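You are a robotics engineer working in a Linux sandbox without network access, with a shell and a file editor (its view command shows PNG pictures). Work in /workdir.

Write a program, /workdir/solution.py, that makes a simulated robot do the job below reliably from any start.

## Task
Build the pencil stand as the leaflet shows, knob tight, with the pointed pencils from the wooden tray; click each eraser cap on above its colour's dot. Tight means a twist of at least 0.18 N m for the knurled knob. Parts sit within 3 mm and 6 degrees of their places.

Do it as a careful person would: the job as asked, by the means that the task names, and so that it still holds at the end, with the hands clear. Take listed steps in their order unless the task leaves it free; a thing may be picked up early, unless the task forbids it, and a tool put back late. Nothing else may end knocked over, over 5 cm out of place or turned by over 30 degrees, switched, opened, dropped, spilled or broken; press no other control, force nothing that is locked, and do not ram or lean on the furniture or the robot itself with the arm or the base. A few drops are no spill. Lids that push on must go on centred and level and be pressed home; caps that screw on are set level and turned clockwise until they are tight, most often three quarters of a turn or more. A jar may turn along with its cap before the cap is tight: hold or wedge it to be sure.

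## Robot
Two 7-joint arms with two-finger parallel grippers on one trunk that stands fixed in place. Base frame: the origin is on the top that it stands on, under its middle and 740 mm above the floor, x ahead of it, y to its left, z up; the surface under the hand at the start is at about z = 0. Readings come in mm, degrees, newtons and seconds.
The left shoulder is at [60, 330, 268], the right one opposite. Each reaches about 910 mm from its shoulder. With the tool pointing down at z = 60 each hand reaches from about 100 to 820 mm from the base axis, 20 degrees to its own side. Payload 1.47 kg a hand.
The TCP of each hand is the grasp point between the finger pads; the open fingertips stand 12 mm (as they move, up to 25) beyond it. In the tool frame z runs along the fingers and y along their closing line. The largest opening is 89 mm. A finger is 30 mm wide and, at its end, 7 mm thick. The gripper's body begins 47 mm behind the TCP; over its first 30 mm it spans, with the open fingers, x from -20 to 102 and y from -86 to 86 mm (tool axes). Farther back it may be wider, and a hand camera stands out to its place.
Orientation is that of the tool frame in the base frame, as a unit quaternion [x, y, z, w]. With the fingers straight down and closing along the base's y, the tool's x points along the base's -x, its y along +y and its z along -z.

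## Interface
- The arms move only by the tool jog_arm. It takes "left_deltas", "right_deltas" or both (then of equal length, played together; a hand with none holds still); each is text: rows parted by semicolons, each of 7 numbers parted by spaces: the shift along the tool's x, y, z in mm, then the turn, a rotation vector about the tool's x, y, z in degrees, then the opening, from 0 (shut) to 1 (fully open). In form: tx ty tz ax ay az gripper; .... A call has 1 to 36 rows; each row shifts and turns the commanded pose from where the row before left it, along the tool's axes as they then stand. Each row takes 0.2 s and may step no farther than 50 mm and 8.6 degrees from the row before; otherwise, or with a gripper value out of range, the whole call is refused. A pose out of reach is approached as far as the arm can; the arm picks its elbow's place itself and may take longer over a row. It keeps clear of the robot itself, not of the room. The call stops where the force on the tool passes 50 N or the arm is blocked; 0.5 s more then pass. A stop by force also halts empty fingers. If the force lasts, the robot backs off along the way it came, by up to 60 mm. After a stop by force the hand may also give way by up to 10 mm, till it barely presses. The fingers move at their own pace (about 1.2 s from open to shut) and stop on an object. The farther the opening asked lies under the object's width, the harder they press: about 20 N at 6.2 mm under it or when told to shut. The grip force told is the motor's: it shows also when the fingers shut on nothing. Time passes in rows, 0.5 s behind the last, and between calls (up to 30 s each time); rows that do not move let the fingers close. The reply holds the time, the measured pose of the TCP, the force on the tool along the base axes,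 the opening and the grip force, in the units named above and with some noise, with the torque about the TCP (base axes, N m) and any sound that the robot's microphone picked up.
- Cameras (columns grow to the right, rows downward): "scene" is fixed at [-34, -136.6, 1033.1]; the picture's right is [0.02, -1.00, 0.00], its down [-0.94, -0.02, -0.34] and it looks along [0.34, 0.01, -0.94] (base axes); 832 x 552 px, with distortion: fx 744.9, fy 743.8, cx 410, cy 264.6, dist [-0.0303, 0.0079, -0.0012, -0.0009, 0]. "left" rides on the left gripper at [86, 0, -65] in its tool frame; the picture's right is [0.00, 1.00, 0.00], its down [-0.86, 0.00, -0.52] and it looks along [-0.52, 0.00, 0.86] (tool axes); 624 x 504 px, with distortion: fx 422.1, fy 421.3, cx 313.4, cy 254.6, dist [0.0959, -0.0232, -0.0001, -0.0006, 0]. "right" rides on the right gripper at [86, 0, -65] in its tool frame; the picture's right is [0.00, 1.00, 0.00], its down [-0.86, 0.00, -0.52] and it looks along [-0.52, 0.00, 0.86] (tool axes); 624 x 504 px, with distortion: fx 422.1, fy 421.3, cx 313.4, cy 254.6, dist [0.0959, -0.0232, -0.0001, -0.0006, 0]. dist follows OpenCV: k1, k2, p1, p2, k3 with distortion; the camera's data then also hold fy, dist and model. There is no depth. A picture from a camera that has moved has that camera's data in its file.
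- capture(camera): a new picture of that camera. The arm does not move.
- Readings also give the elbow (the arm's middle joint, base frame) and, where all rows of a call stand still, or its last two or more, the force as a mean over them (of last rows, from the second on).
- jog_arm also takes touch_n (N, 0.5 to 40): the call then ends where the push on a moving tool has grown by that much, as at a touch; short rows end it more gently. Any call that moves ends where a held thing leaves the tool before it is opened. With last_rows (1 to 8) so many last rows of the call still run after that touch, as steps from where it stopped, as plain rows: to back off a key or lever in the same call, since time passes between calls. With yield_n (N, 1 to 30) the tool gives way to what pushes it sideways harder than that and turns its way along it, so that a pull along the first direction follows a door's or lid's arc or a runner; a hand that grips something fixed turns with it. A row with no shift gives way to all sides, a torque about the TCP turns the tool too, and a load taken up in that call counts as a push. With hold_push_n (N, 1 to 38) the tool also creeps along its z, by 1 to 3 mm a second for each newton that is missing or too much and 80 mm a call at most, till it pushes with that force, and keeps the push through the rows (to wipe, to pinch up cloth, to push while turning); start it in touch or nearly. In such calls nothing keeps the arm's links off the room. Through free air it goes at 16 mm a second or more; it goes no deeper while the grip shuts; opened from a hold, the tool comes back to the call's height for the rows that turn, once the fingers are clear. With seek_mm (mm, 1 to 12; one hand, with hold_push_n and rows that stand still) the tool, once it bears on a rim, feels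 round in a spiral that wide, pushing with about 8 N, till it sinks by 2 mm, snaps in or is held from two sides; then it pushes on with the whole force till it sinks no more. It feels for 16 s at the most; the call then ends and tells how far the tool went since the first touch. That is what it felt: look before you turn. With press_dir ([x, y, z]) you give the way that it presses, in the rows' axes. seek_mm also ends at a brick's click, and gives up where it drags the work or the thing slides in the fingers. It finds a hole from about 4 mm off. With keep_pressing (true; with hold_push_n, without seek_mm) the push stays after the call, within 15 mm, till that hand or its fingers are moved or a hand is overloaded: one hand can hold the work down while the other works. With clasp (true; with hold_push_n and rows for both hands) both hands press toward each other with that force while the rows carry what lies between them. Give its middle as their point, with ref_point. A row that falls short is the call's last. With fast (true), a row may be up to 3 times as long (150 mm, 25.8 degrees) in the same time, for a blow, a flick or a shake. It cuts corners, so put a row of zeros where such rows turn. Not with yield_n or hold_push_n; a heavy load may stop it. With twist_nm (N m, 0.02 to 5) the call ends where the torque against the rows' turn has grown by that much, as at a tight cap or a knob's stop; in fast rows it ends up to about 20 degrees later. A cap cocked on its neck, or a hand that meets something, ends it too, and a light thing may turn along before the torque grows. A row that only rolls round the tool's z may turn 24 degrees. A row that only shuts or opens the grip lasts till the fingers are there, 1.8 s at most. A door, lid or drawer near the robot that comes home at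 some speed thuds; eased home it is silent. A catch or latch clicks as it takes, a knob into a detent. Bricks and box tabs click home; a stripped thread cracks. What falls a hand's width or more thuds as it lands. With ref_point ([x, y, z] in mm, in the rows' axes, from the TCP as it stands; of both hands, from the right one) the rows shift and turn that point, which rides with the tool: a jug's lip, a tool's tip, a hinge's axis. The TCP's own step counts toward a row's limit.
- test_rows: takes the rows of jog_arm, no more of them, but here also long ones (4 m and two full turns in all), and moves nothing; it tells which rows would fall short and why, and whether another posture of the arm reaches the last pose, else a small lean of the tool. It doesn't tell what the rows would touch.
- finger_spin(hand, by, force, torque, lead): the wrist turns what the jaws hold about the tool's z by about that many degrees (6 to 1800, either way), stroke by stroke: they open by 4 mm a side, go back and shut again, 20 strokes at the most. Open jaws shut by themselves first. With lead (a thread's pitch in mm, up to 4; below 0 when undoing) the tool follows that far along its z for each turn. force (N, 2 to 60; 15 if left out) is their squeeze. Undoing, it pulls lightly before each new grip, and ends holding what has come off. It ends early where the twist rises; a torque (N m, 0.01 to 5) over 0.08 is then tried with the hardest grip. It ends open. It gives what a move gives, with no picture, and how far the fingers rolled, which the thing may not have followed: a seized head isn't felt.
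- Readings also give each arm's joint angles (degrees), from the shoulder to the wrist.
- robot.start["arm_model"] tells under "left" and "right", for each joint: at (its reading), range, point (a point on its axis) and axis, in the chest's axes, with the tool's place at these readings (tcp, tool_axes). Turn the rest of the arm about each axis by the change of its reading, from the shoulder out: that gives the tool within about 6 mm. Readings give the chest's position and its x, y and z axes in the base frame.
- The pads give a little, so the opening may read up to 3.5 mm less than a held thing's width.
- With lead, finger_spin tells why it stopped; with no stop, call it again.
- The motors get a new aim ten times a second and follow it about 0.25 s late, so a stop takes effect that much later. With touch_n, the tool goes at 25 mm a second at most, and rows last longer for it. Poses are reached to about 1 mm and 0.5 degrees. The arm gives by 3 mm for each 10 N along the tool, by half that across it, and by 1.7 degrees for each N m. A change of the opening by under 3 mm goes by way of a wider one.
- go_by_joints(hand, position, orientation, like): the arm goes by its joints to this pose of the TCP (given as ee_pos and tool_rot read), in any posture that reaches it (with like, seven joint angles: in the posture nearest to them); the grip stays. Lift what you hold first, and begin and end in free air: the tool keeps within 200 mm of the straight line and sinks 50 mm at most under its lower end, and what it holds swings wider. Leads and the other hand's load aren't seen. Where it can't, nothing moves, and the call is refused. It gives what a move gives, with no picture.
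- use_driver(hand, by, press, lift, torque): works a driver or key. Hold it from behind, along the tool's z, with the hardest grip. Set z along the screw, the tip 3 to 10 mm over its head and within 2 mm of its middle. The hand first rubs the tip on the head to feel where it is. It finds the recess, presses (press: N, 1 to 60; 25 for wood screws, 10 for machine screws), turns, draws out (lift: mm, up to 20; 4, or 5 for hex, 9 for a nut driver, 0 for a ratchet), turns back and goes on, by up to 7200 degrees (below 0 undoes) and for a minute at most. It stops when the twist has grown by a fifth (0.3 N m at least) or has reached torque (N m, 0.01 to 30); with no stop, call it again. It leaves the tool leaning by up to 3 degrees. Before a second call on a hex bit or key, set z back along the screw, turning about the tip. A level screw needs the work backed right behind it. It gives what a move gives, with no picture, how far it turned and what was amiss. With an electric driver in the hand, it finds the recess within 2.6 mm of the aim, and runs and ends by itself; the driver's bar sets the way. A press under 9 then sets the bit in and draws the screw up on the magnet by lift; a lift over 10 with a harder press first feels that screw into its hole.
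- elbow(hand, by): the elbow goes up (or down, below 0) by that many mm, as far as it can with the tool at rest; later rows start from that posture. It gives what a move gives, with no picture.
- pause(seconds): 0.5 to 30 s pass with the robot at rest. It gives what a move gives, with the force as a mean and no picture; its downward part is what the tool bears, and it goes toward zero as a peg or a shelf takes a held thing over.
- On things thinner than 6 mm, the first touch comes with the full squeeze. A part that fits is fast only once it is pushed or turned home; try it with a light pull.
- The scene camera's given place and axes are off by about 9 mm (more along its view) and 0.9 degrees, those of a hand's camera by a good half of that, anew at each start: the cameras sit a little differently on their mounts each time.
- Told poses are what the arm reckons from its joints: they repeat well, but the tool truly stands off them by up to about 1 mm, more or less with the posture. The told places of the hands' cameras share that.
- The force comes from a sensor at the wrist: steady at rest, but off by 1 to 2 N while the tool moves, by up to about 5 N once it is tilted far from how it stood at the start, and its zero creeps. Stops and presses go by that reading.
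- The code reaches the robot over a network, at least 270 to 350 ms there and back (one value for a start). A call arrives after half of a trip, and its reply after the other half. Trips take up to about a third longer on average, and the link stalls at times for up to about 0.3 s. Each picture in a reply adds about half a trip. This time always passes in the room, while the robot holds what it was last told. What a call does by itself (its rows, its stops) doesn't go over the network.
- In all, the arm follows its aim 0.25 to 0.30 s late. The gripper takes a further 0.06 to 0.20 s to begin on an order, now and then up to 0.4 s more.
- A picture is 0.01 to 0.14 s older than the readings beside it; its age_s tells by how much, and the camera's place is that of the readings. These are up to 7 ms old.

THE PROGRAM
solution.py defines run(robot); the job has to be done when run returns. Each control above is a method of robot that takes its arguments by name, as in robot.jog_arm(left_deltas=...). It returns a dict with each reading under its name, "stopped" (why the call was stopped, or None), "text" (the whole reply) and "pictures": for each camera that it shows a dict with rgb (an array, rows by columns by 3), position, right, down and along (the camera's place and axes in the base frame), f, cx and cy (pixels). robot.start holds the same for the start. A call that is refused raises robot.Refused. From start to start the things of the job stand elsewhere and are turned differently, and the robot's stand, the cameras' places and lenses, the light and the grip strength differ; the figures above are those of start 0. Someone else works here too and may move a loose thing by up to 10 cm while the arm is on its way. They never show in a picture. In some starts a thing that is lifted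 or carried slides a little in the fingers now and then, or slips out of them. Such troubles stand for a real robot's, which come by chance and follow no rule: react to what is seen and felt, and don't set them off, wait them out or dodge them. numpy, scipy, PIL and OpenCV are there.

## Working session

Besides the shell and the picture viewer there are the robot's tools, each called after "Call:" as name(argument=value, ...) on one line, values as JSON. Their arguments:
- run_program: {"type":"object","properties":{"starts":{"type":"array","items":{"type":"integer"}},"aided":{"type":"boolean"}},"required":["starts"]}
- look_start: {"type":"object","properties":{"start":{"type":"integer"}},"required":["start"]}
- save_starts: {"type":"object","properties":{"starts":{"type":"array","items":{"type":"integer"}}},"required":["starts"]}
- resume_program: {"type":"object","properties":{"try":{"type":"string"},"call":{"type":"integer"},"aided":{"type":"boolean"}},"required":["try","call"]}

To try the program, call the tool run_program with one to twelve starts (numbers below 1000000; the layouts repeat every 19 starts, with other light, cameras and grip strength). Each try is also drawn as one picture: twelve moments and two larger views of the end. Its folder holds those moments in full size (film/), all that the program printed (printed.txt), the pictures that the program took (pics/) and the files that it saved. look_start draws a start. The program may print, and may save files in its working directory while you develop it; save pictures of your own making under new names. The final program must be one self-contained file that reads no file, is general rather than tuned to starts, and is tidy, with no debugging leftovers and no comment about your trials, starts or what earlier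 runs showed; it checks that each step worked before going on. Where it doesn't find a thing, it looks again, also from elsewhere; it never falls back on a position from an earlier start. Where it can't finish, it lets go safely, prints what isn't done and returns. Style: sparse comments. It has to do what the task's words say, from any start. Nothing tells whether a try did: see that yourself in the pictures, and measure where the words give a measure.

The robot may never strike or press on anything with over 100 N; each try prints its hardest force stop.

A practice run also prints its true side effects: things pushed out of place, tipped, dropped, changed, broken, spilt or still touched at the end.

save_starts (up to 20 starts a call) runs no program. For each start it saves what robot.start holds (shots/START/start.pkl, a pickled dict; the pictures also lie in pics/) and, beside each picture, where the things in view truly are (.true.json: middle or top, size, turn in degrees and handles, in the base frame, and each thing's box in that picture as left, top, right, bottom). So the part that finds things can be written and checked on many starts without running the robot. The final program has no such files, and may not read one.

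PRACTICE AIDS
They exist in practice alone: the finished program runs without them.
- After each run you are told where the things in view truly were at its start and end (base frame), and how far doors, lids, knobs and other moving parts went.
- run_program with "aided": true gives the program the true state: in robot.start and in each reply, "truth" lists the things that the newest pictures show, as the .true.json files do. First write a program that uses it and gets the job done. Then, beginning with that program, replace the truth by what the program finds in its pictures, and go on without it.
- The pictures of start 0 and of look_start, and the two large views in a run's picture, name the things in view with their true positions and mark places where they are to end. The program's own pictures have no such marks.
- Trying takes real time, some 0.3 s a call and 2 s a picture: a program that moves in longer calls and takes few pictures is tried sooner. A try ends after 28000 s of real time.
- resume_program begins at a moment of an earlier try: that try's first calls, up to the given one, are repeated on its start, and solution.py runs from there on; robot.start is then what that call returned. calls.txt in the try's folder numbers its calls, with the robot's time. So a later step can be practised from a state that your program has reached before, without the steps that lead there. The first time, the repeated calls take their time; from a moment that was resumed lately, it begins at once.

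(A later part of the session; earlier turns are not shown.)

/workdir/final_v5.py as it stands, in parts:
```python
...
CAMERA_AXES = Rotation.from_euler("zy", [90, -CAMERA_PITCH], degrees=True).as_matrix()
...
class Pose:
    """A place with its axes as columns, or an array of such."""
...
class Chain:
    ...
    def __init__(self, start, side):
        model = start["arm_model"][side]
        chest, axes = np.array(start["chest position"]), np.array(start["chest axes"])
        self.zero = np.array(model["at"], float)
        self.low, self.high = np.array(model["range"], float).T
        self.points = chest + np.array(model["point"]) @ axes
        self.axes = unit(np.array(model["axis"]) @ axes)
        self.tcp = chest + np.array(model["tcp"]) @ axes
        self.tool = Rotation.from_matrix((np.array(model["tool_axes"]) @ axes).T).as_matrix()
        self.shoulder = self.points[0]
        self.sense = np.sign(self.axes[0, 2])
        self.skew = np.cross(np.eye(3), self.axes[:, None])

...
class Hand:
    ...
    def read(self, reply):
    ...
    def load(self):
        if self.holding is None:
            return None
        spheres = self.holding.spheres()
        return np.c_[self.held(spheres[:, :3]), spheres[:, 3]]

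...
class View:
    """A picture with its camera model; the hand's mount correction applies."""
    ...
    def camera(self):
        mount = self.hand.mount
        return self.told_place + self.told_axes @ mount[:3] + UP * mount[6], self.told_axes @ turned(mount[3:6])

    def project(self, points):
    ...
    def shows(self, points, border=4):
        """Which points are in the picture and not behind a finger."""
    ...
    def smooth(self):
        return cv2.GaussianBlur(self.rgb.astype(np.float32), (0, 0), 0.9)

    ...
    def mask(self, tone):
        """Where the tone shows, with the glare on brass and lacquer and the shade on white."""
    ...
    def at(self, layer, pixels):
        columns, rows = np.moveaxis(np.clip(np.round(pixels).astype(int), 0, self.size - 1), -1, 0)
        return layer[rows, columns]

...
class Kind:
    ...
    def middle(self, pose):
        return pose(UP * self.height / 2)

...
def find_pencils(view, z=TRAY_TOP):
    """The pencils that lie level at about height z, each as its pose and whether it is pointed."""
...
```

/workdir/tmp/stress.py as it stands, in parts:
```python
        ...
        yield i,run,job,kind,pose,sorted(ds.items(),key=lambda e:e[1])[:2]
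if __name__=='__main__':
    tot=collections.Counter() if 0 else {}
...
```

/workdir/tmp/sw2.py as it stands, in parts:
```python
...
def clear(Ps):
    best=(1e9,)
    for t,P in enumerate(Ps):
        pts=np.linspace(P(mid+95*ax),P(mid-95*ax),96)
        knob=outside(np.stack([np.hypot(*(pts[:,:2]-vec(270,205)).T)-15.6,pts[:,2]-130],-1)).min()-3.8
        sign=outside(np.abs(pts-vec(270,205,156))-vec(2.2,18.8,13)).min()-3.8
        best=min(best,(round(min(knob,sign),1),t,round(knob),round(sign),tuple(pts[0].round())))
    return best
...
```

View /workdir/tmp/a.png

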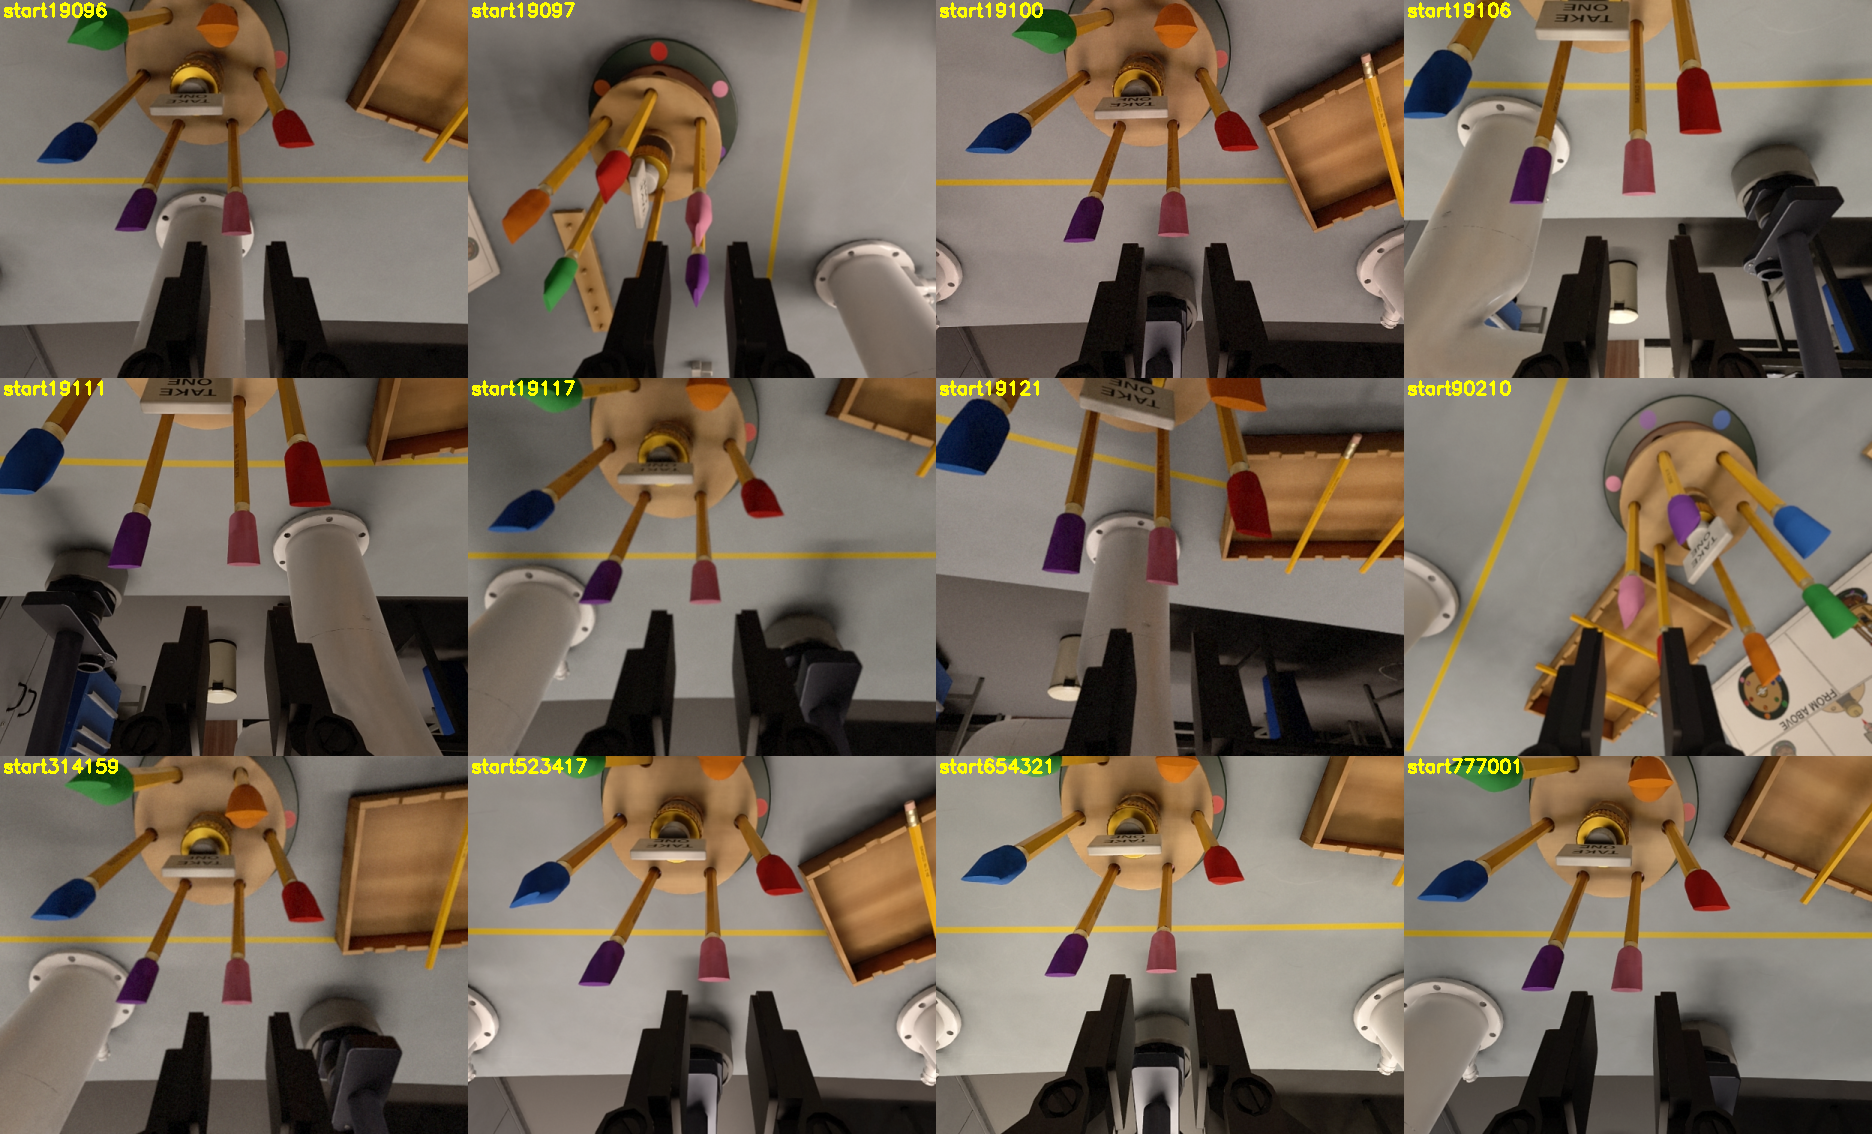

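View /workdir/tmp/b.png

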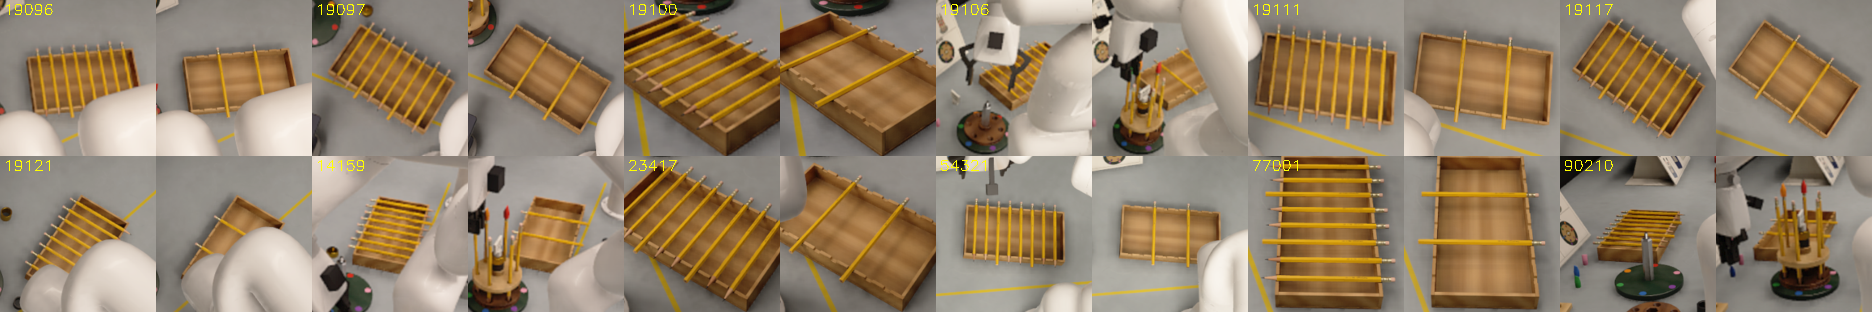

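View /workdir/tmp/s19117.png

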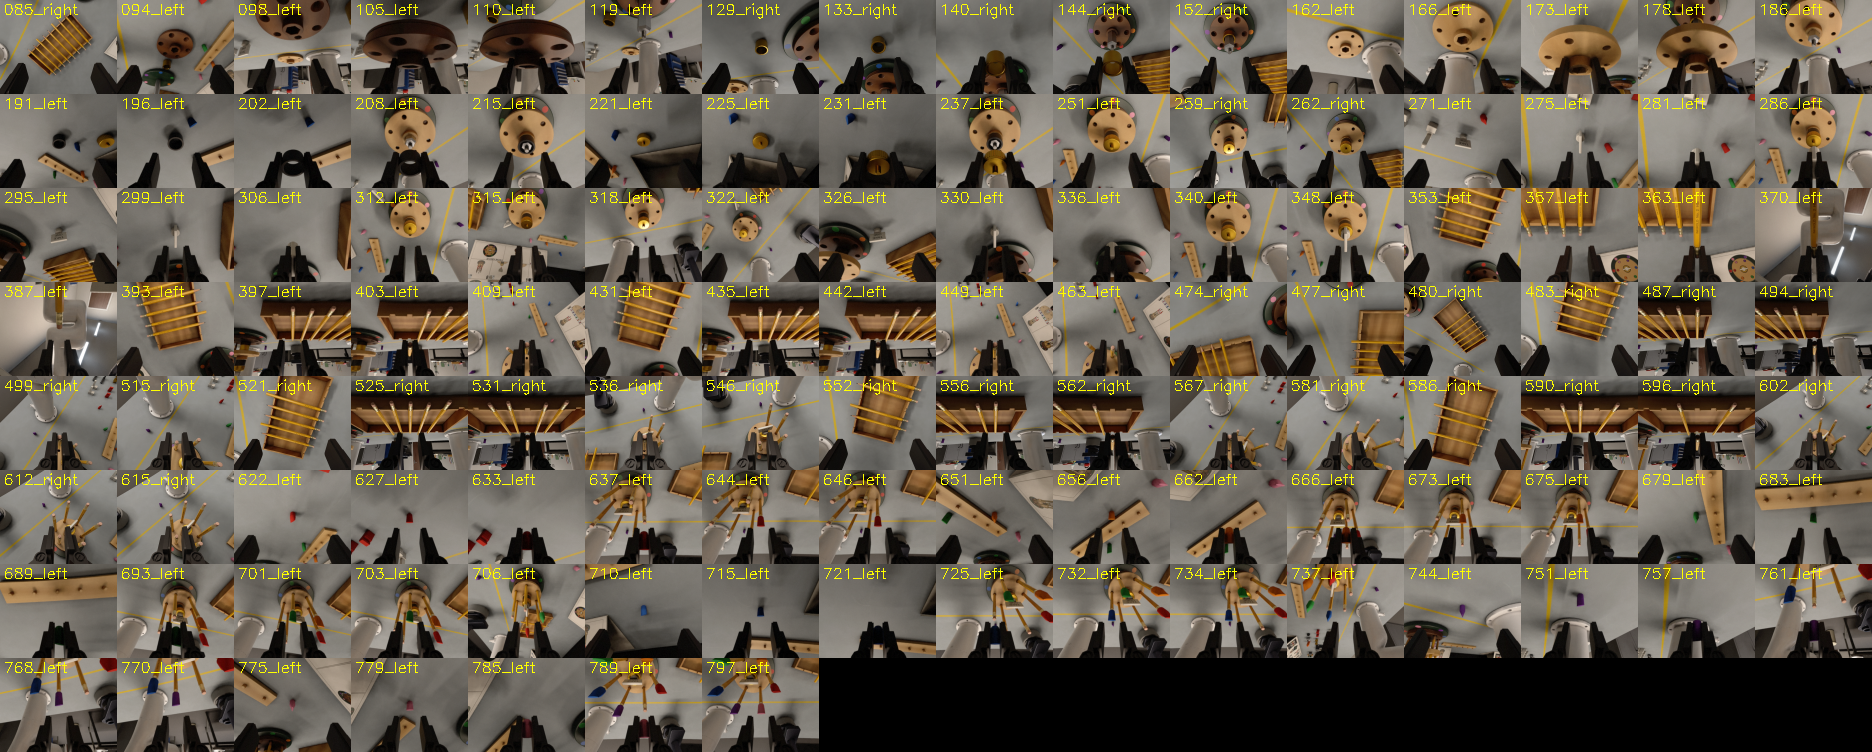

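View /workdir/tmp/s654321.png

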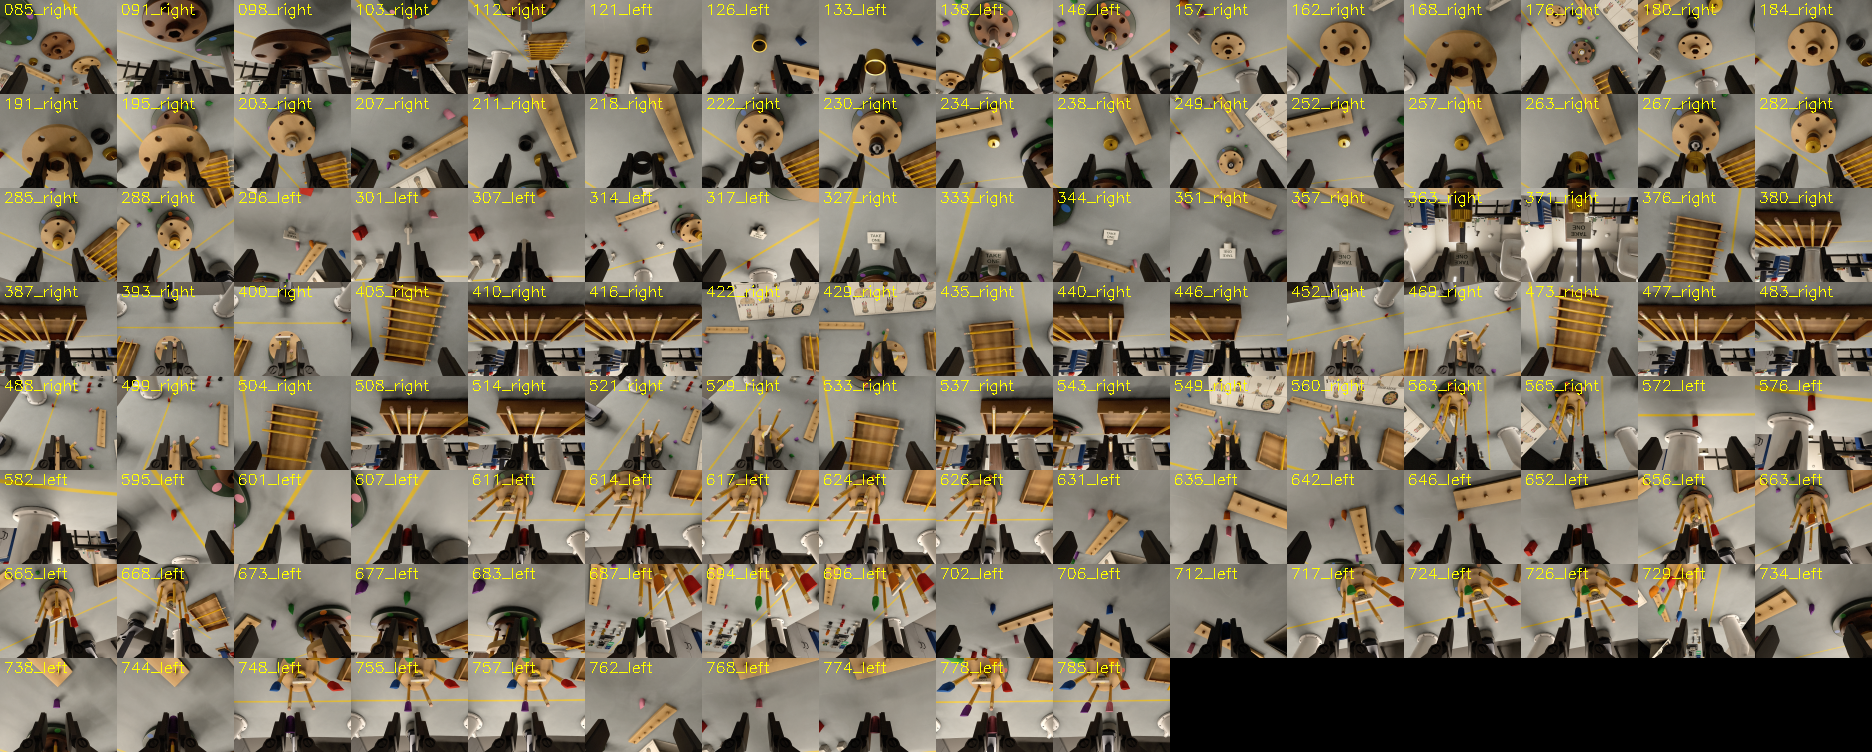

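View /workdir/tmp/s19106.png

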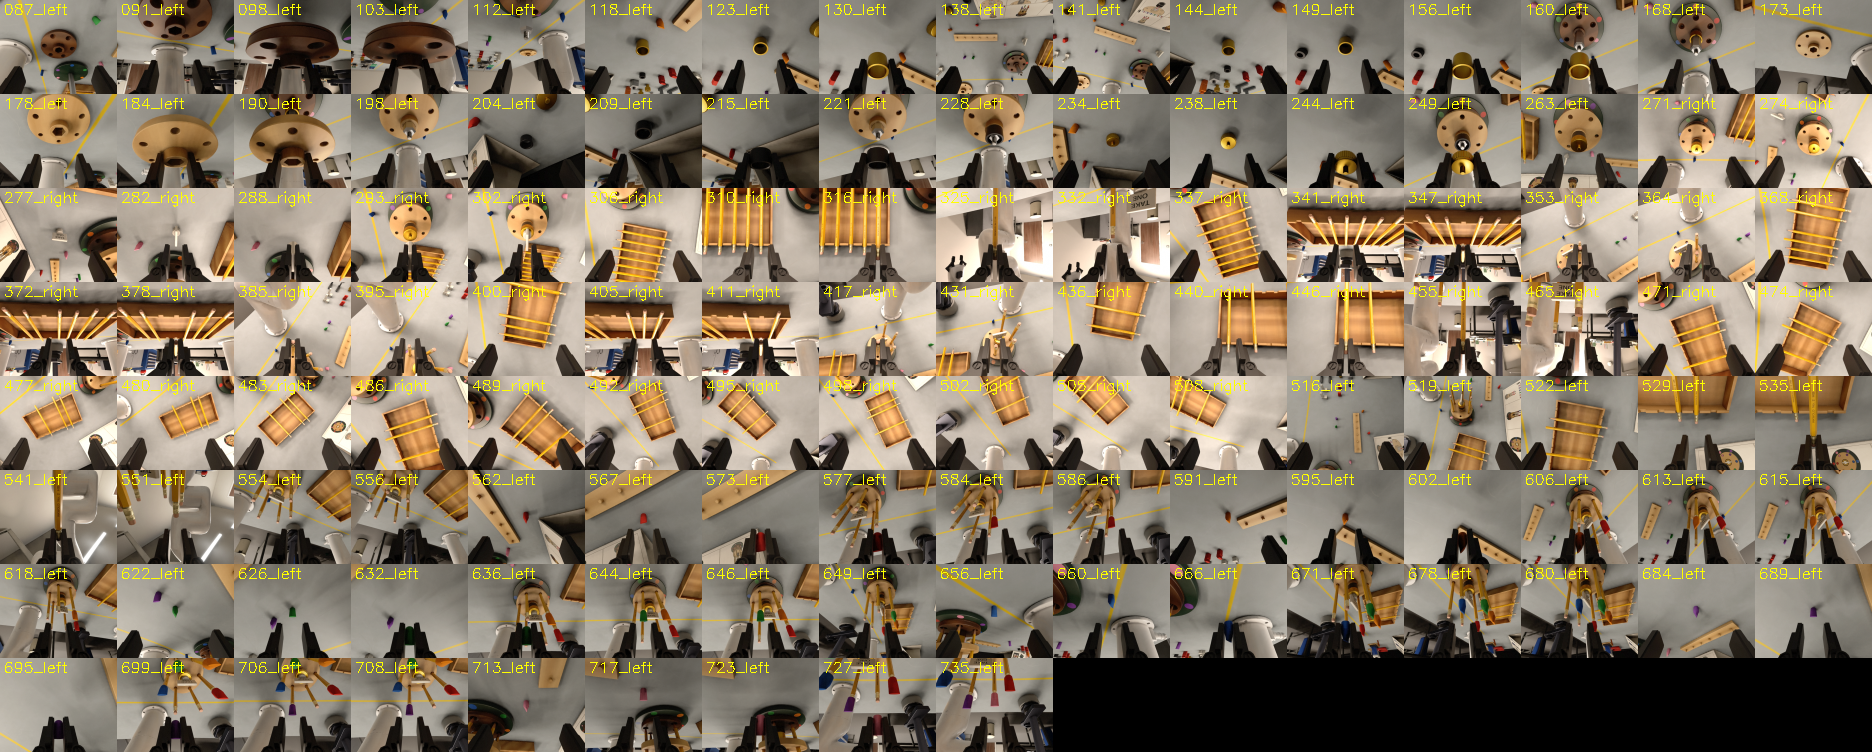

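View /workdir/tmp/s19097.png

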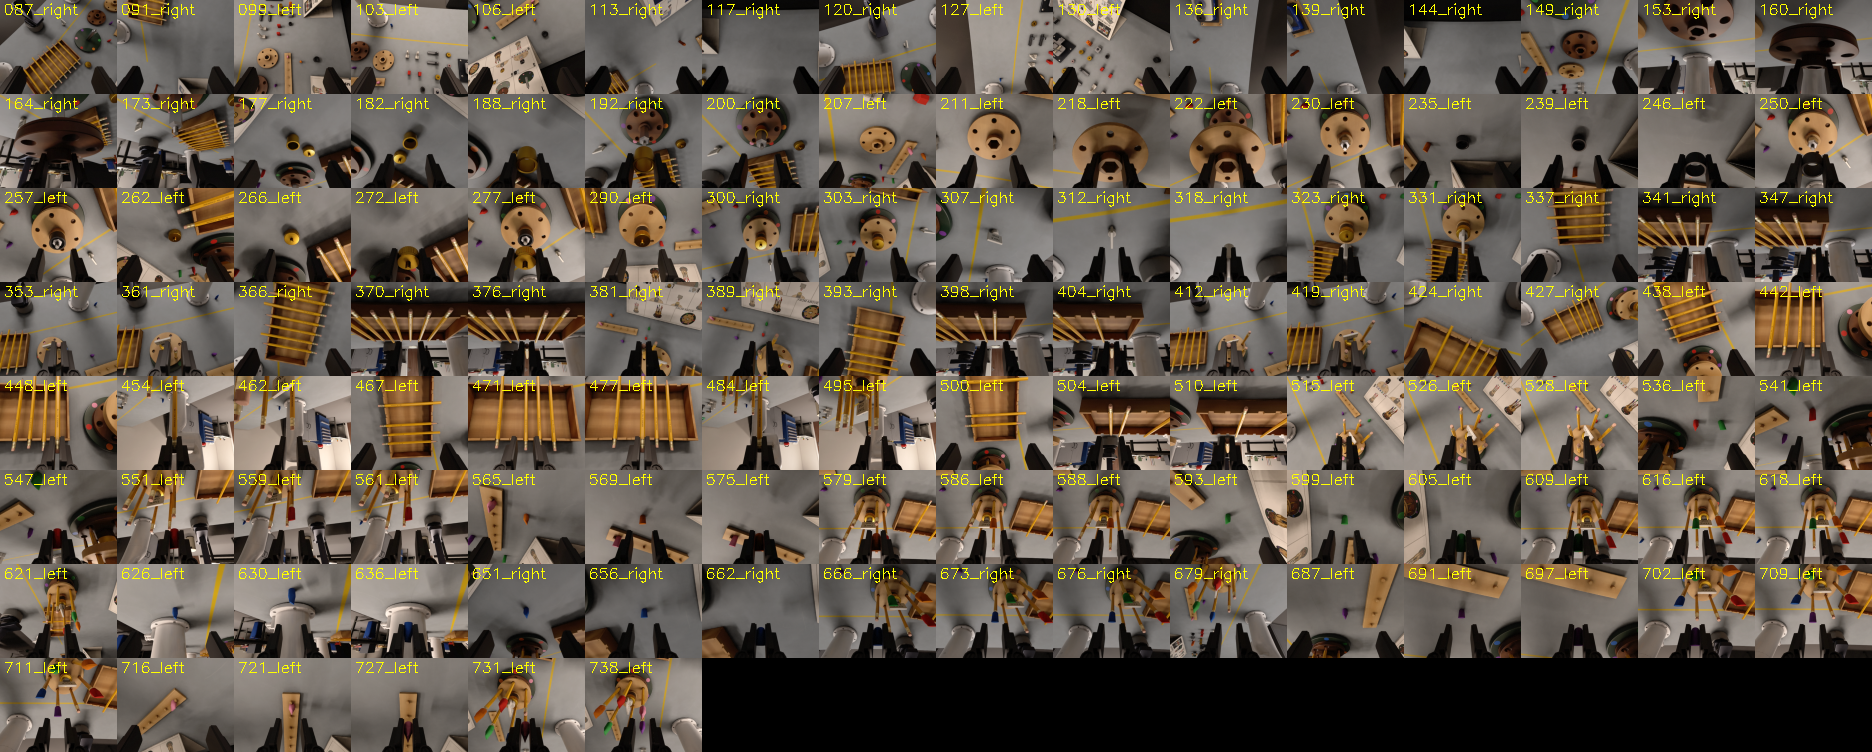

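```bash
cd /workdir && grep -n "def " src/g_cell.py | tr '\n' ' ' | cut -c1-1500; echo; sed -n '/def pointed_pencils/,/^    def [a-z_]*(self.*$/p' src/g_cell.py; sed -n '/^def pencils_in/,/^def /p;/^def find_pencils/,/^def /p' src/*.py | head -70; grep -n "pencil" src/d_view.py src/e_parts.py | head -20
```

```text
8:    def __init__(self, robot): 28:    def parking_for(self, hand): 38:    def use(self, hand): 44:    def nearest(self, p): 47:    def base_for(self, hand): 50:    def park(self, hand): 55:    def covered(self, tools, spots, margin=0): 68:    def survey(self, wanted, times=1, most=8, least=1, until=None): 100:    def viewpoint(self, hand, target, distance, pitch, heading=None, unlike=(), period=360): 117:    def look_at(self, hand, target, distance, pitch, **wishes): 124:    def find_stand(self): 125:        def shows_base(view): 134:    def spots_near(self, p, radius): 137:    def kit_spots(self, beyond=0): 145:    def put_leaflet(self, name, foot, margin): 150:    def fence(self): 158:    def furnish(self): 167:    def calibrate(self, hand): 182:        def placed(x): 186:        def residuals(x): 197:    def explore(self): 212:    def spot_board(self, views): 219:    def spot_tray(self, view): 237:    def find_tray(self): 246:    def levels(self, p, margin=15): 255:    def put(self, kind, pose): 265:    def remove(self, kind): 270:    def resting(self, views, kind, p, radius, fallen): 280:    def recognise(self, views, kind, p, radius, fallen, doubt=0.0): 290:    def doubts(self, kind, p): 294:    def may_lie(self, kind, p): 302:    def spot(self, kind, least, newest=None): 324:    def pointed_pencils(self, view): 326:        def over_tray(pose): 332:    def spot_pencil(self, views): 340:    def lose(self, kind, p): 348:    def locate(self, kind): 

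    def pointed_pencils(self, view):
        """Those that lie in the tray or on the table."""
        def over_tray(pose):
            return (np.abs(self.tray.inverse()(PENCIL.middle(pose))) < TRAY_HALF)[:2].all()

        return [pose for z in (TRAY_TOP, PENCIL.radius) for pose, pointed in find_pencils(view, z)
                if pointed and over_tray(pose) == (z == TRAY_TOP)]

    def spot_pencil(self, views):
def find_pencils(view, z=TRAY_TOP):
    """The pencils that lie level at about height z, each as its pose and whether it is pointed."""
    places, pixels = view.level(z, 1.0)
    yellow = view.from_above("yellow", pixels)
    hue, saturation, _ = view.hsv()
    reddish = saturation * (np.abs(wrap(hue - 10)) < 21) * (saturation > 0.15)
    lines = cv2.HoughLinesP(np.uint8(yellow > 0.5), 1, np.pi / 360, 70, minLineLength=100, maxLineGap=5)
    points, found, tried = places[yellow > 0.5].astype(float), [], []
    for a, b in [] if lines is None else places[lines[:, 0, 1::2], lines[:, 0, ::2]].astype(float):
        middle, way = (a + b) / 2, unit(b - a)
        if any(np.linalg.norm(np.cross(middle - p, along)) < 6 and np.linalg.norm(middle - p) < 90 for p, along in tried):
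            continue
        for _ in range(3):
            near = points[(np.abs((points - middle) @ np.cross(UP, way)) < 6.5) & (np.abs((points - middle) @ way) < 70)]
            middle, way = near.mean(0), np.linalg.eigh(np.cov(near.T))[1][:, 2]
        tried.append((middle, way))
        steps = np.arange(-150, 150.1, 0.5)
        strip = middle + steps[:, None, None] * way + vec(-2, -1, 0, 1, 2)[:, None] * np.cross(UP, way)
        body = cv2.blur(view.at(view.mask("yellow"), view.project(strip)).mean(1), (1, 7)).ravel() > 0.3
        outside = steps[~body]
        ends = outside[outside < 0].max(initial=-999), outside[outside > 0].min(initial=999)
        if not 135 < ends[1] - ends[0] < 178 or not view.shows(middle + np.add(ends, (-21, 21))[:, None] * way).all():
            continue
        red = view.at(reddish, view.project(strip[:, 1:4])).mean(1)
        wood = [np.interp(end + sign * np.arange(3, 11), steps, red).mean()
                - np.interp(end + sign * np.arange(16, 21), steps, red).mean() for end, sign in zip(ends, (-1, 1))]
        pointed = ends[1] - ends[0] < 156 and max(wood) > 0.1
        up = 1 if wood[0] > wood[1] else -1
        tip = middle + (np.mean(ends) - up * 95.5) * way
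        found.append((Pose(tip, np.stack([UP, np.cross(up * way, UP), up * way], 1)), pointed))
    return found


def find_base(view):
src/e_parts.py:72:PENCIL = Kind("pencil", Shape([lathe((0.3, 0), (3.85, 23), (3.85, 168), (3.4, 190))]), "yellow", 0, 7.4, (174, 190))
src/e_parts.py:148:def find_pencils(view, z=TRAY_TOP):
src/e_parts.py:149:    """The pencils that lie level at about height z, each as its pose and whether it is pointed."""
```

```bash
cd /workdir && python3 - <<'E'
import cv2,numpy as np
d='runs/071_start19106/pics/'
ims=[cv2.imread(d+n+'.png') for n in ('471_right','486_right','522_left')]
cv2.imwrite('tmp/a.png',np.hstack(ims))
E
```

```text
(no output)
```

View /workdir/tmp/a.png

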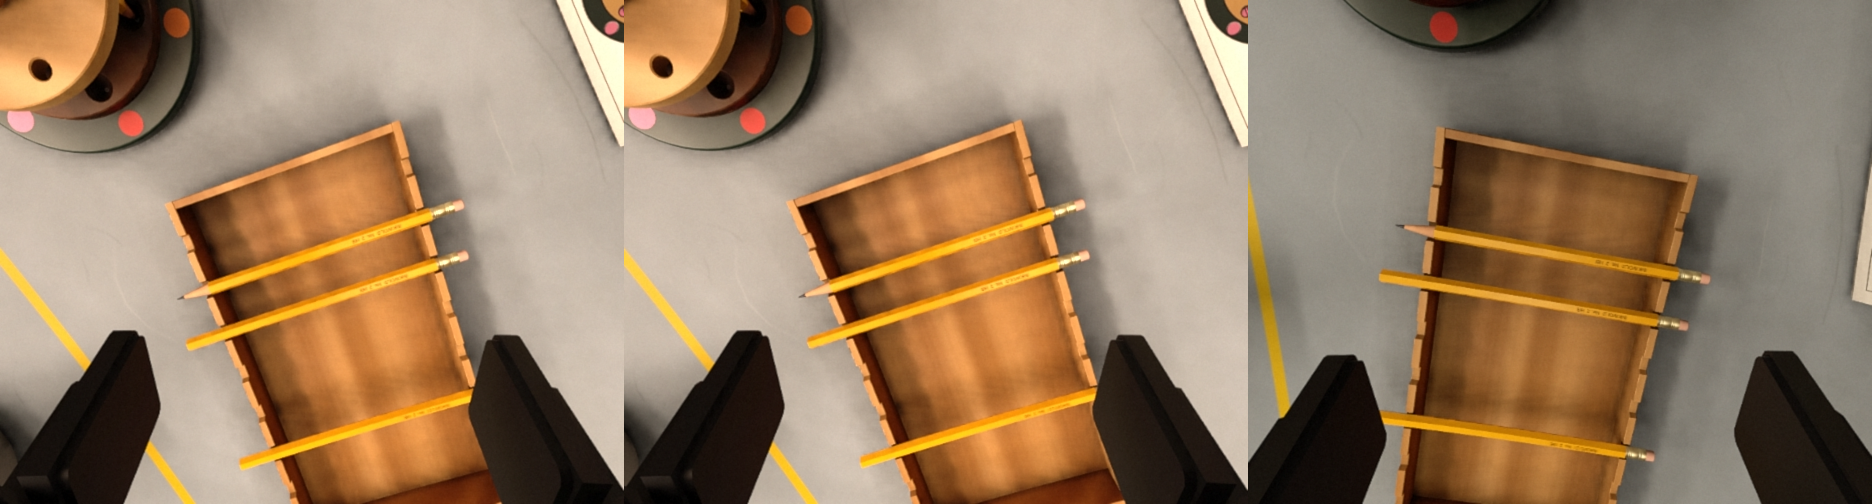

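```bash
cd /workdir && sed -n '/^class View/,/^class [A-Z]/p' src/d_view.py | head -90; grep -n "TONES\|\"yellow\"" src/d_view.py src/e_parts.py | head; sed -n '/def spot_pencil/,$p' src/g_cell.py
```

```text
class View:
    """A picture with its camera model; the hand's mount correction applies."""

    def __init__(self, picture, hand):
        self.hand, self.rgb, self.gap = hand, picture["rgb"], hand.gap
        self.told_axes = np.array([picture["right"], picture["down"], picture["along"]], float).T
        self.tool = Pose(hand.now.p, self.told_axes @ CAMERA_AXES.T)
        self.told_place = self.tool(CAMERA_PLACE)
        self.matrix = np.array([[picture["f"], 0, picture["cx"]],
                                [0, picture.get("fy", picture["f"]), picture["cy"]], [0, 0, 1]])
        self.dist = np.array(picture.get("dist", np.zeros(5)), float)
        self.size = np.array(self.rgb.shape[1::-1])

    def camera(self):
        mount = self.hand.mount
        return self.told_place + self.told_axes @ mount[:3] + UP * mount[6], self.told_axes @ turned(mount[3:6])

    def project(self, points):
        place, axes = self.camera()
        local = (points - place) @ axes
        x, y = np.moveaxis(np.clip(local[..., :2] / np.maximum(local[..., 2:], 1), -1.5, 1.5), -1, 0)
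        k1, k2, p1, p2, k3 = self.dist
        r = x * x + y * y
        scale = 1 + r * (k1 + r * (k2 + r * k3))
        flat = [x * scale + 2 * p1 * x * y + p2 * (r + 2 * x * x), y * scale + p1 * (r + 2 * y * y) + 2 * p2 * x * y]
        return np.stack(flat, -1) * self.matrix.diagonal()[:2] + self.matrix[:2, 2]

    def on_level(self, pixels, z):
        place, axes = self.camera()
        flat = cv2.undistortPoints(np.array(pixels, float).reshape(-1, 1, 2), self.matrix, self.dist)[:, 0]
        rays = np.c_[flat, np.ones(len(flat))] @ axes.T
        return place + rays * ((z - place[2]) / np.minimum(rays[:, 2:], -1e-3))

    def scale(self, point):
        """Pixels for each mm at the point."""
        place, axes = self.camera()
        return self.matrix[0, 0] / max((point - place) @ axes[:, 2], 1)

    def shows(self, points, border=4):
        """Which points are in the picture and not behind a finger."""
        pixels = self.project(points)
        shown = ((pixels > border) & (pixels < self.size - 1 - border)).all(-1)
        eye, ends = self.tool.inverse()(self.camera()[0]), self.tool.inverse()(points)
        end, half = fingertip(self.gap), self.gap / 2
        for side in (-1, 1):
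            shown &= ~crosses_box(eye, ends, vec(0, side * (half + 3.5), end - 20), vec(16.5, 5, 21.5))
            shown &= ~crosses_box(eye, ends, vec(0, side * (half + 9), end - 45), vec(17, 8, 35))
        return shown

    @lru_cache(6)
    def smooth(self):
        return cv2.GaussianBlur(self.rgb.astype(np.float32), (0, 0), 0.9)

    @lru_cache(6)
    def hsv(self):
        """Hue, saturation and brightness, with the table as neutral grey of brightness 1."""
        pixels = cv2.blur(self.smooth(), (5, 5))[::3, ::3].reshape(-1, 3)
        pixels = pixels[(pixels.min(1) > 45) & (pixels.max(1) < 215)]
        casts = np.log(pixels[:, [0, 2]] / pixels[:, 1:2])
        counts, edges, _ = np.histogram2d(*casts.T, bins=44, range=[[-0.22, 0.22]] * 2)
        peak = edges[list(np.unravel_index(cv2.GaussianBlur(counts, (0, 0), 1.2).argmax(), counts.shape))]
        grey = pixels[np.linalg.norm(casts - peak - 0.005, axis=1) < 0.035]
        table = np.median(grey, 0) if len(grey) > 300 else vec(110, 106, 100)
        return cv2.split(cv2.cvtColor((self.smooth() / table).astype(np.float32), cv2.COLOR_RGB2HSV))

    @lru_cache(40)
    def mask(self, tone):
        """Where the tone shows, with the glare on brass and lacquer and the shade on white."""
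        hue, saturation, value = self.hsv()
        first, last, pale, vivid, dark, bright = TONES[tone]
        mask = ((hue - first) % 360 <= last - first) & (saturation > pale) & (saturation < vivid) & (value > dark) & (value < bright)
        if tone == "brass":
            mask |= (np.abs(hue - 55) < 20) & (saturation > 0.1) & (self.smooth()[..., 0] > 235)
        if tone == "white":
            mask |= (np.abs(hue - 42) < 16) & (np.abs(saturation - 0.19) < 0.07) & (value > 0.15) & (value < 0.5)
        if tone == "yellow":
            mask |= (np.abs(hue - 44.5) < 9.5) & (saturation > 0.5) & (value > 1.3)
        return mask

    def level(self, z, step):
        """A grid of places at height z, and the pixel that shows each."""
        corners = self.on_level(vec(0, 0, 1, 0, 1, 1, 0, 1).reshape(4, 2) * self.size, z)[:, :2]
        eye = self.camera()[0][:2]
        low, high = np.maximum(corners.min(0), eye - 480), np.minimum(corners.max(0), eye + 480)
        ranges = [np.arange(a, max(a, b) + step, step, dtype=np.float32) for a, b in zip(low, high)]
        places = np.stack(np.meshgrid(*ranges, np.float32(z)), -1)[:, :, 0]
        pixels = [np.where(self.shows(rows)[..., None], self.project(rows), -9) for rows in np.array_split(places, 32)]
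        return places, np.concatenate(pixels, dtype=np.float32)

    def from_above(self, tone, pixels):
src/d_view.py:6:TONES = {"red": (-9, 10, 0.62, 2, 0.3, 9), "orange": (11, 36, 0.74, 2, 0.35, 9), "green": (100, 165, 0.42, 2, 0.12, 9),
src/d_view.py:8:         "brass": (22, 58, 0.55, 2, 0.06, 9), "yellow": (33, 54, 0.68, 2, 0.45, 9), "black": (0, 360, -1, 0.52, -1, 0.5),
src/d_view.py:84:        first, last, pale, vivid, dark, bright = TONES[tone]
src/d_view.py:90:        if tone == "yellow":
src/e_parts.py:72:PENCIL = Kind("pencil", Shape([lathe((0.3, 0), (3.85, 23), (3.85, 168), (3.4, 190))]), "yellow", 0, 7.4, (174, 190))
src/e_parts.py:151:    yellow = view.from_above("yellow", pixels)
src/e_parts.py:166:        body = cv2.blur(view.at(view.mask("yellow"), view.project(strip)).mean(1), (1, 7)).ravel() > 0.3
    def spot_pencil(self, views):
        for view in views:
            for pose in self.pointed_pencils(view) if view.mask("yellow").sum() > 600 else ():
                if all(np.linalg.norm(PENCIL.middle(pose) - p) > 12 or self.views.index(view) >= when for p, when in self.taken):
                    self.put(PENCIL, pose)
                    return True
        return False

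    def lose(self, kind, p):
        """Forgets where the part was, and all pictures of it so far."""
        self.remove(kind)
        self.stale[kind] = len(self.views)
        self.refuted.append((kind, p, self.views[-1]))
        self.seen[:] = 0
        self.visited.clear()

    def locate(self, kind):
        """The part's pose; if that isn't known it is looked for, first near its last place."""
        if kind not in self.places:
            self.spot(kind, 0.45)
        likely = [p for p in (self.tray.p if kind is PENCIL else None, self.traces.get(kind)) if p is not None]
        searches = [(self.spots_near(p, 170), np.inf, 3, 0.55) for p in likely]
        searches += [(self.kit_spots(), 1, 8, 0.55), (self.kit_spots(120), 2, 12, 0.45), (self.kit_spots(250), 4, 16, 0.42)]
        for wanted, times, most, least in searches:
            if kind not in self.places:
                self.survey(wanted, times, most, until=lambda view: self.spot(kind, least, view)) or self.spot(kind, least - 0.1)
        if kind not in self.places:
            raise Trouble(f"the {kind.name} wasn't found within reach")
        return self.places[kind]
```

```bash
cd /workdir && cat > tmp/pen.py <<'E'
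import sys,json,glob,os,cv2,numpy as np,types
src=open(sys.argv[1]).read()
src=src.replace("        if not 135 < ends[1] - ends[0] < 178 or not view.shows(","        LOG.append(('len',np.round(middle[:2]),ends[1]-ends[0]))\n        if not 135 < ends[1] - ends[0] < 178 or not view.shows(")
src=src.replace("        up = 1 if wood[0] > wood[1] else -1","        LOG.append(('wood',np.round(wood,2),bool(pointed)))\n        up = 1 if wood[0] > wood[1] else -1")
S=types.ModuleType('S'); S.LOG=[]; exec(src,S.__dict__)
def view(f):
    j=json.load(open(f[:-3]+'json')); j['rgb']=cv2.imread(f)[...,::-1].copy()
    axes=np.array([j['right'],j['down'],j['along']]).T@S.CAMERA_AXES.T
    h=types.SimpleNamespace(gap=88.8,mount=np.zeros(7),now=S.Pose(np.array(j['position'])-axes@S.CAMERA_PLACE,axes))
    return S.View(j,h)
if __name__=='__main__':
    ims=[]
    for n in sys.argv[3:]:
        f=glob.glob('runs/%s/pics/%s_*.png'%(sys.argv[2],n))[0]; v=view(f); S.LOG.clear(); r=S.find_pencils(v)
        print(n,[(l[1].tolist(),l[2]) for l in S.LOG])
        a=v.rgb[...,::-1].copy(); a[v.mask('yellow')]=(255,0,0); ims.append(a[150:400,130:500])
    cv2.imwrite('tmp/a.png',np.hstack(ims[:5]))
E
OMP_NUM_THREADS=1 python3 tmp/pen.py final_v5.py 071_start19106 471 474 486 489 522
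```

```text
471 [([294.0, -102.0], np.float64(164.5)), ([312.0, -11.0], np.float64(166.5)), ([-0.17, 0.0], False), ([332.0, 17.0], np.float64(144.0)), ([-0.19, -0.07], False)]
474 [([163.0, -10.0], np.float64(1998.0)), ([322.0, -12.0], np.float64(166.5)), ([-0.15, 0.0], False), ([334.0, 17.0], np.float64(144.5)), ([-0.15, -0.05], False), ([314.0, -105.0], np.float64(132.0))]
486 [([295.0, -102.0], np.float64(167.0)), ([313.0, -11.0], np.float64(166.0)), ([-0.16, 0.0], False), ([334.0, 16.0], np.float64(144.5)), ([-0.14, 0.03], False)]
489 [([321.0, -13.0], np.float64(166.5)), ([-0.23, 0.0], False), ([332.0, 16.0], np.float64(145.0)), ([-0.2, 0.09], False), ([293.0, -103.0], np.float64(167.5)), ([-0.25, 0.0], False), ([175.0, -30.0], np.float64(164.5))]
522 [([308.0, -13.0], np.float64(177.5)), ([-0.25, 0.0], False), ([332.0, 15.0], np.float64(153.5)), ([-0.25, 0.34], True), ([300.0, -111.0], np.float64(168.5))]
```

View /workdir/tmp/a.png

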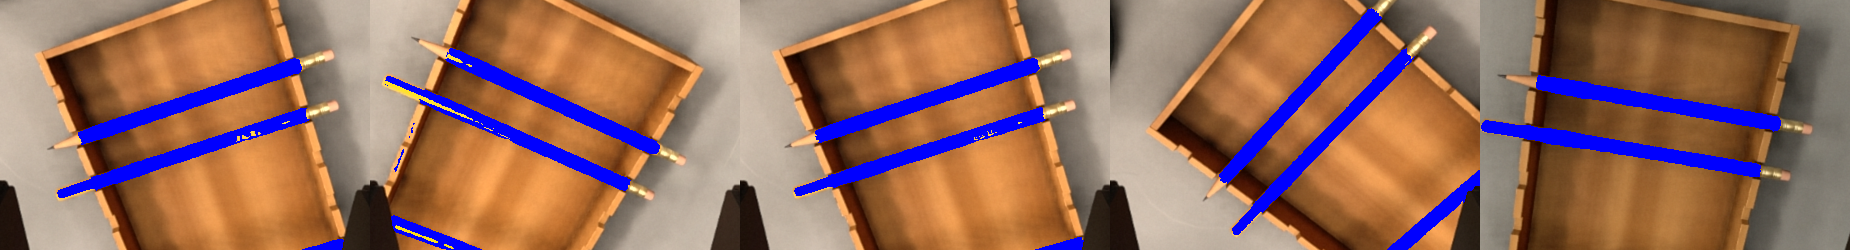

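```bash
cd /workdir && cat > tmp/pen2.py <<'E'
import sys,json,glob,os,cv2,numpy as np,types,pickle
from multiprocessing import Pool
src=open('final_v5.py').read()
src=src.replace("        up = 1 if wood[0] > wood[1] else -1","""        px = view.project(strip[:, 1:4])
        LOG.append(dict(mid=middle + np.mean(ends) * way, way=way, ends=ends, wood=wood, hue=view.at(hue, px), sat=view.at(saturation, px), r=view.at(view.smooth()[..., 0].copy(), px), far=np.linalg.norm(view.camera()[0]-middle)))
        up = 1 if wood[0] > wood[1] else -1""")
S=types.ModuleType('S'); S.LOG=[]; exec(src,S.__dict__)
cv2.setNumThreads(1)
def one(d):
    out=[]
    for f in sorted(glob.glob(d+'/pics/*_*.png')):
        if 'scene' in f: continue
        j=json.load(open(f[:-3]+'json'))
        if j['along'][2]>-0.8 or j['position'][2]<200: continue
        j['rgb']=cv2.imread(f)[...,::-1].copy()
        axes=np.array([j['right'],j['down'],j['along']]).T@S.CAMERA_AXES.T
        h=types.SimpleNamespace(gap=88.8,mount=np.zeros(7),now=S.Pose(np.array(j['position'])-axes@S.CAMERA_PLACE,axes))
        v=S.View(j,h)
        if v.mask('yellow').sum()<3000: continue
        S.LOG.clear(); S.find_pencils(v)
        out+=[dict(l,f=f) for l in S.LOG]
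    return out
if __name__=='__main__':
    ds=[d for p in ('061','062','066','071') for d in sorted(glob.glob('runs/%s*'%p))]
    with Pool(os.cpu_count()) as P: r=sum(P.map(one,ds,1),[])
    pickle.dump(r,open('tmp/pens.pkl','wb')); print(len(r))
E
nproc; time OMP_NUM_THREADS=1 timeout 560 python3 tmp/pen2.py
```

```text
2
2583
real	5m15.356s
user	10m8.441s
sys	0m2.394s
```

```bash
cd /workdir && cat > tmp/pen3.py <<'E'
import pickle,numpy as np,collections
R=pickle.load(open('tmp/pens.pkl','rb')); steps=np.arange(-150,150.1,0.5)
wrap=lambda a:(a+180)%360-180
def decide(l,rule):
    h,s,r=l['hue'],l['sat'],l['r']; red=(s*rule(h,s,r)*(s>0.15)).mean(1)
    w=[np.interp(e+g*np.arange(3,11),steps,red).mean()-np.interp(e+g*np.arange(16,21),steps,red).mean() for e,g in zip(l['ends'],(-1,1))]
    return w,(l['ends'][1]-l['ends'][0]<156 and max(w)>0.1),(1 if w[0]>w[1] else -1)*l['way']
old=lambda h,s,r:np.abs(wrap(h-10))<21
runs=collections.defaultdict(list)
for l in R: runs[l['f'].split('/')[1]].append(l)
for ls in runs.values():
    for l in ls: l['old']=decide(l,old); l['len']=l['ends'][1]-l['ends'][0]
    for l in ls:
        near=[m for m in ls if np.linalg.norm(np.cross(m['mid']-l['mid'],l['way']))<13 and np.linalg.norm(m['mid']-l['mid'])<30]
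        l['n']=len(near); l['true']=np.median([m['len'] for m in near])<157
        v=sum(m['old'][2] for m in near if m['old'][1]); l['dir']=v if np.ndim(v) else None
for l in R:
    if '19106/pics/471' in l['f'] or '19106/pics/474' in l['f']:
        k=np.round((l['ends'][1]+np.arange(2,12,2)+150)*2).astype(int); print(l['len'],l['hue'][k,1].round(),l['sat'][k,1].round(2),l['r'][k,1].round())
rules={'old':old}
for clip in (225,240):
    for more in (4,6,9): rules[f'clip{clip}+{more}']=lambda h,s,r,c=clip,m=more:np.abs(wrap(h-10))<21+m*(r>c)
print('pointed',sum(l['true'] for l in R),'blunt',sum(not l['true'] for l in R))
for name,rule in rules.items():
    c=collections.Counter(); bad=[]; margin=[]
    for l in R:
        w,p,d=decide(l,rule)
        if l['true']:
            c['hit' if p else 'miss']+=1
            if p and l['dir'] is not None and d@l['dir']<0: c['reversed']+=1; bad.append(l['f'][5:])
        elif p: c['false']+=1; bad.append(l['f'][5:])
        if not l['true']: margin.append(max(w))
    print(name,dict(c),'blunt wood max',np.round(np.sort(margin)[-3:],2),bad[:4])
    if name in('old','clip240+6'): print('   ',collections.Counter(l['f'].split('/')[1][4:]+l['f'][-9:-4] for l in R if l['true'] and not decide(l,rule)[1]).most_common(6))
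E
OMP_NUM_THREADS=1 python3 tmp/pen3.py
```

```text
166.5 [ 38.  80.  40. 354.  15.] [0.09 0.01 0.   0.   0.  ] [193. 187. 188. 190. 191.]
144.0 [37. 37. 38. 39. 40.] [0.41 0.39 0.38 0.36 0.35] [255. 255. 255. 255. 254.]
166.5 [ 33. 337.  74. 112.  34.] [0.03 0.01 0.   0.   0.  ] [197. 198. 200. 200. 198.]
144.5 [40. 41. 41. 42. 40.] [0.38 0.37 0.36 0.35 0.36] [255. 255. 255. 255. 254.]
pointed 1826 blunt 757
old {'hit': 1717, 'miss': 109, 'reversed': 2, 'false': 2} blunt wood max [0.52 0.7  0.94] ['061_start19066/pics/537_left.png', '061_start19066/pics/539_left.png', '061_start19070/pics/356_left.png', '071_start90210/pics/011_left.png']
    [('start19106right', 22), ('start19102right', 8), ('start19081right', 7), ('start19096right', 6), ('start19083right', 5), ('start19097_left', 4)]
clip225+4 {'hit': 1727, 'miss': 99, 'reversed': 2, 'false': 2} blunt wood max [0.52 0.7  0.94] ['061_start19066/pics/537_left.png', '061_start19066/pics/539_left.png', '061_start19070/pics/356_left.png', '071_start90210/pics/011_left.png']
clip225+6 {'hit': 1730, 'miss': 96, 'reversed': 2, 'false': 2} blunt wood max [0.52 0.7  0.94] ['061_start19066/pics/537_left.png', '061_start19066/pics/539_left.png', '061_start19070/pics/356_left.png', '071_start90210/pics/011_left.png']
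clip225+9 {'hit': 1734, 'miss': 92, 'reversed': 2, 'false': 2} blunt wood max [0.52 0.7  0.94] ['061_start19066/pics/537_left.png', '061_start19066/pics/539_left.png', '061_start19070/pics/356_left.png', '071_start90210/pics/011_left.png']
clip240+4 {'hit': 1727, 'miss': 99, 'reversed': 2, 'false': 2} blunt wood max [0.52 0.7  0.94] ['061_start19066/pics/537_left.png', '061_start19066/pics/539_left.png', '061_start19070/pics/356_left.png', '071_start90210/pics/011_left.png']
clip240+6 {'hit': 1730, 'miss': 96, 'reversed': 2, 'false': 2} blunt wood max [0.52 0.7  0.94] ['061_start19066/pics/537_left.png', '061_start19066/pics/539_left.png', '061_start19070/pics/356_left.png', '071_start90210/pics/011_left.png']
    [('start19106right', 9), ('start19102right', 8), ('start19081right', 7), ('start19096right', 6), ('start19083right', 5), ('start19097_left', 4)]
clip240+9 {'hit': 1734, 'miss': 92, 'reversed': 2, 'false': 2} blunt wood max [0.52 0.7  0.94] ['061_start19066/pics/537_left.png', '061_start19066/pics/539_left.png', '061_start19070/pics/356_left.png', '071_start90210/pics/011_left.png']
```

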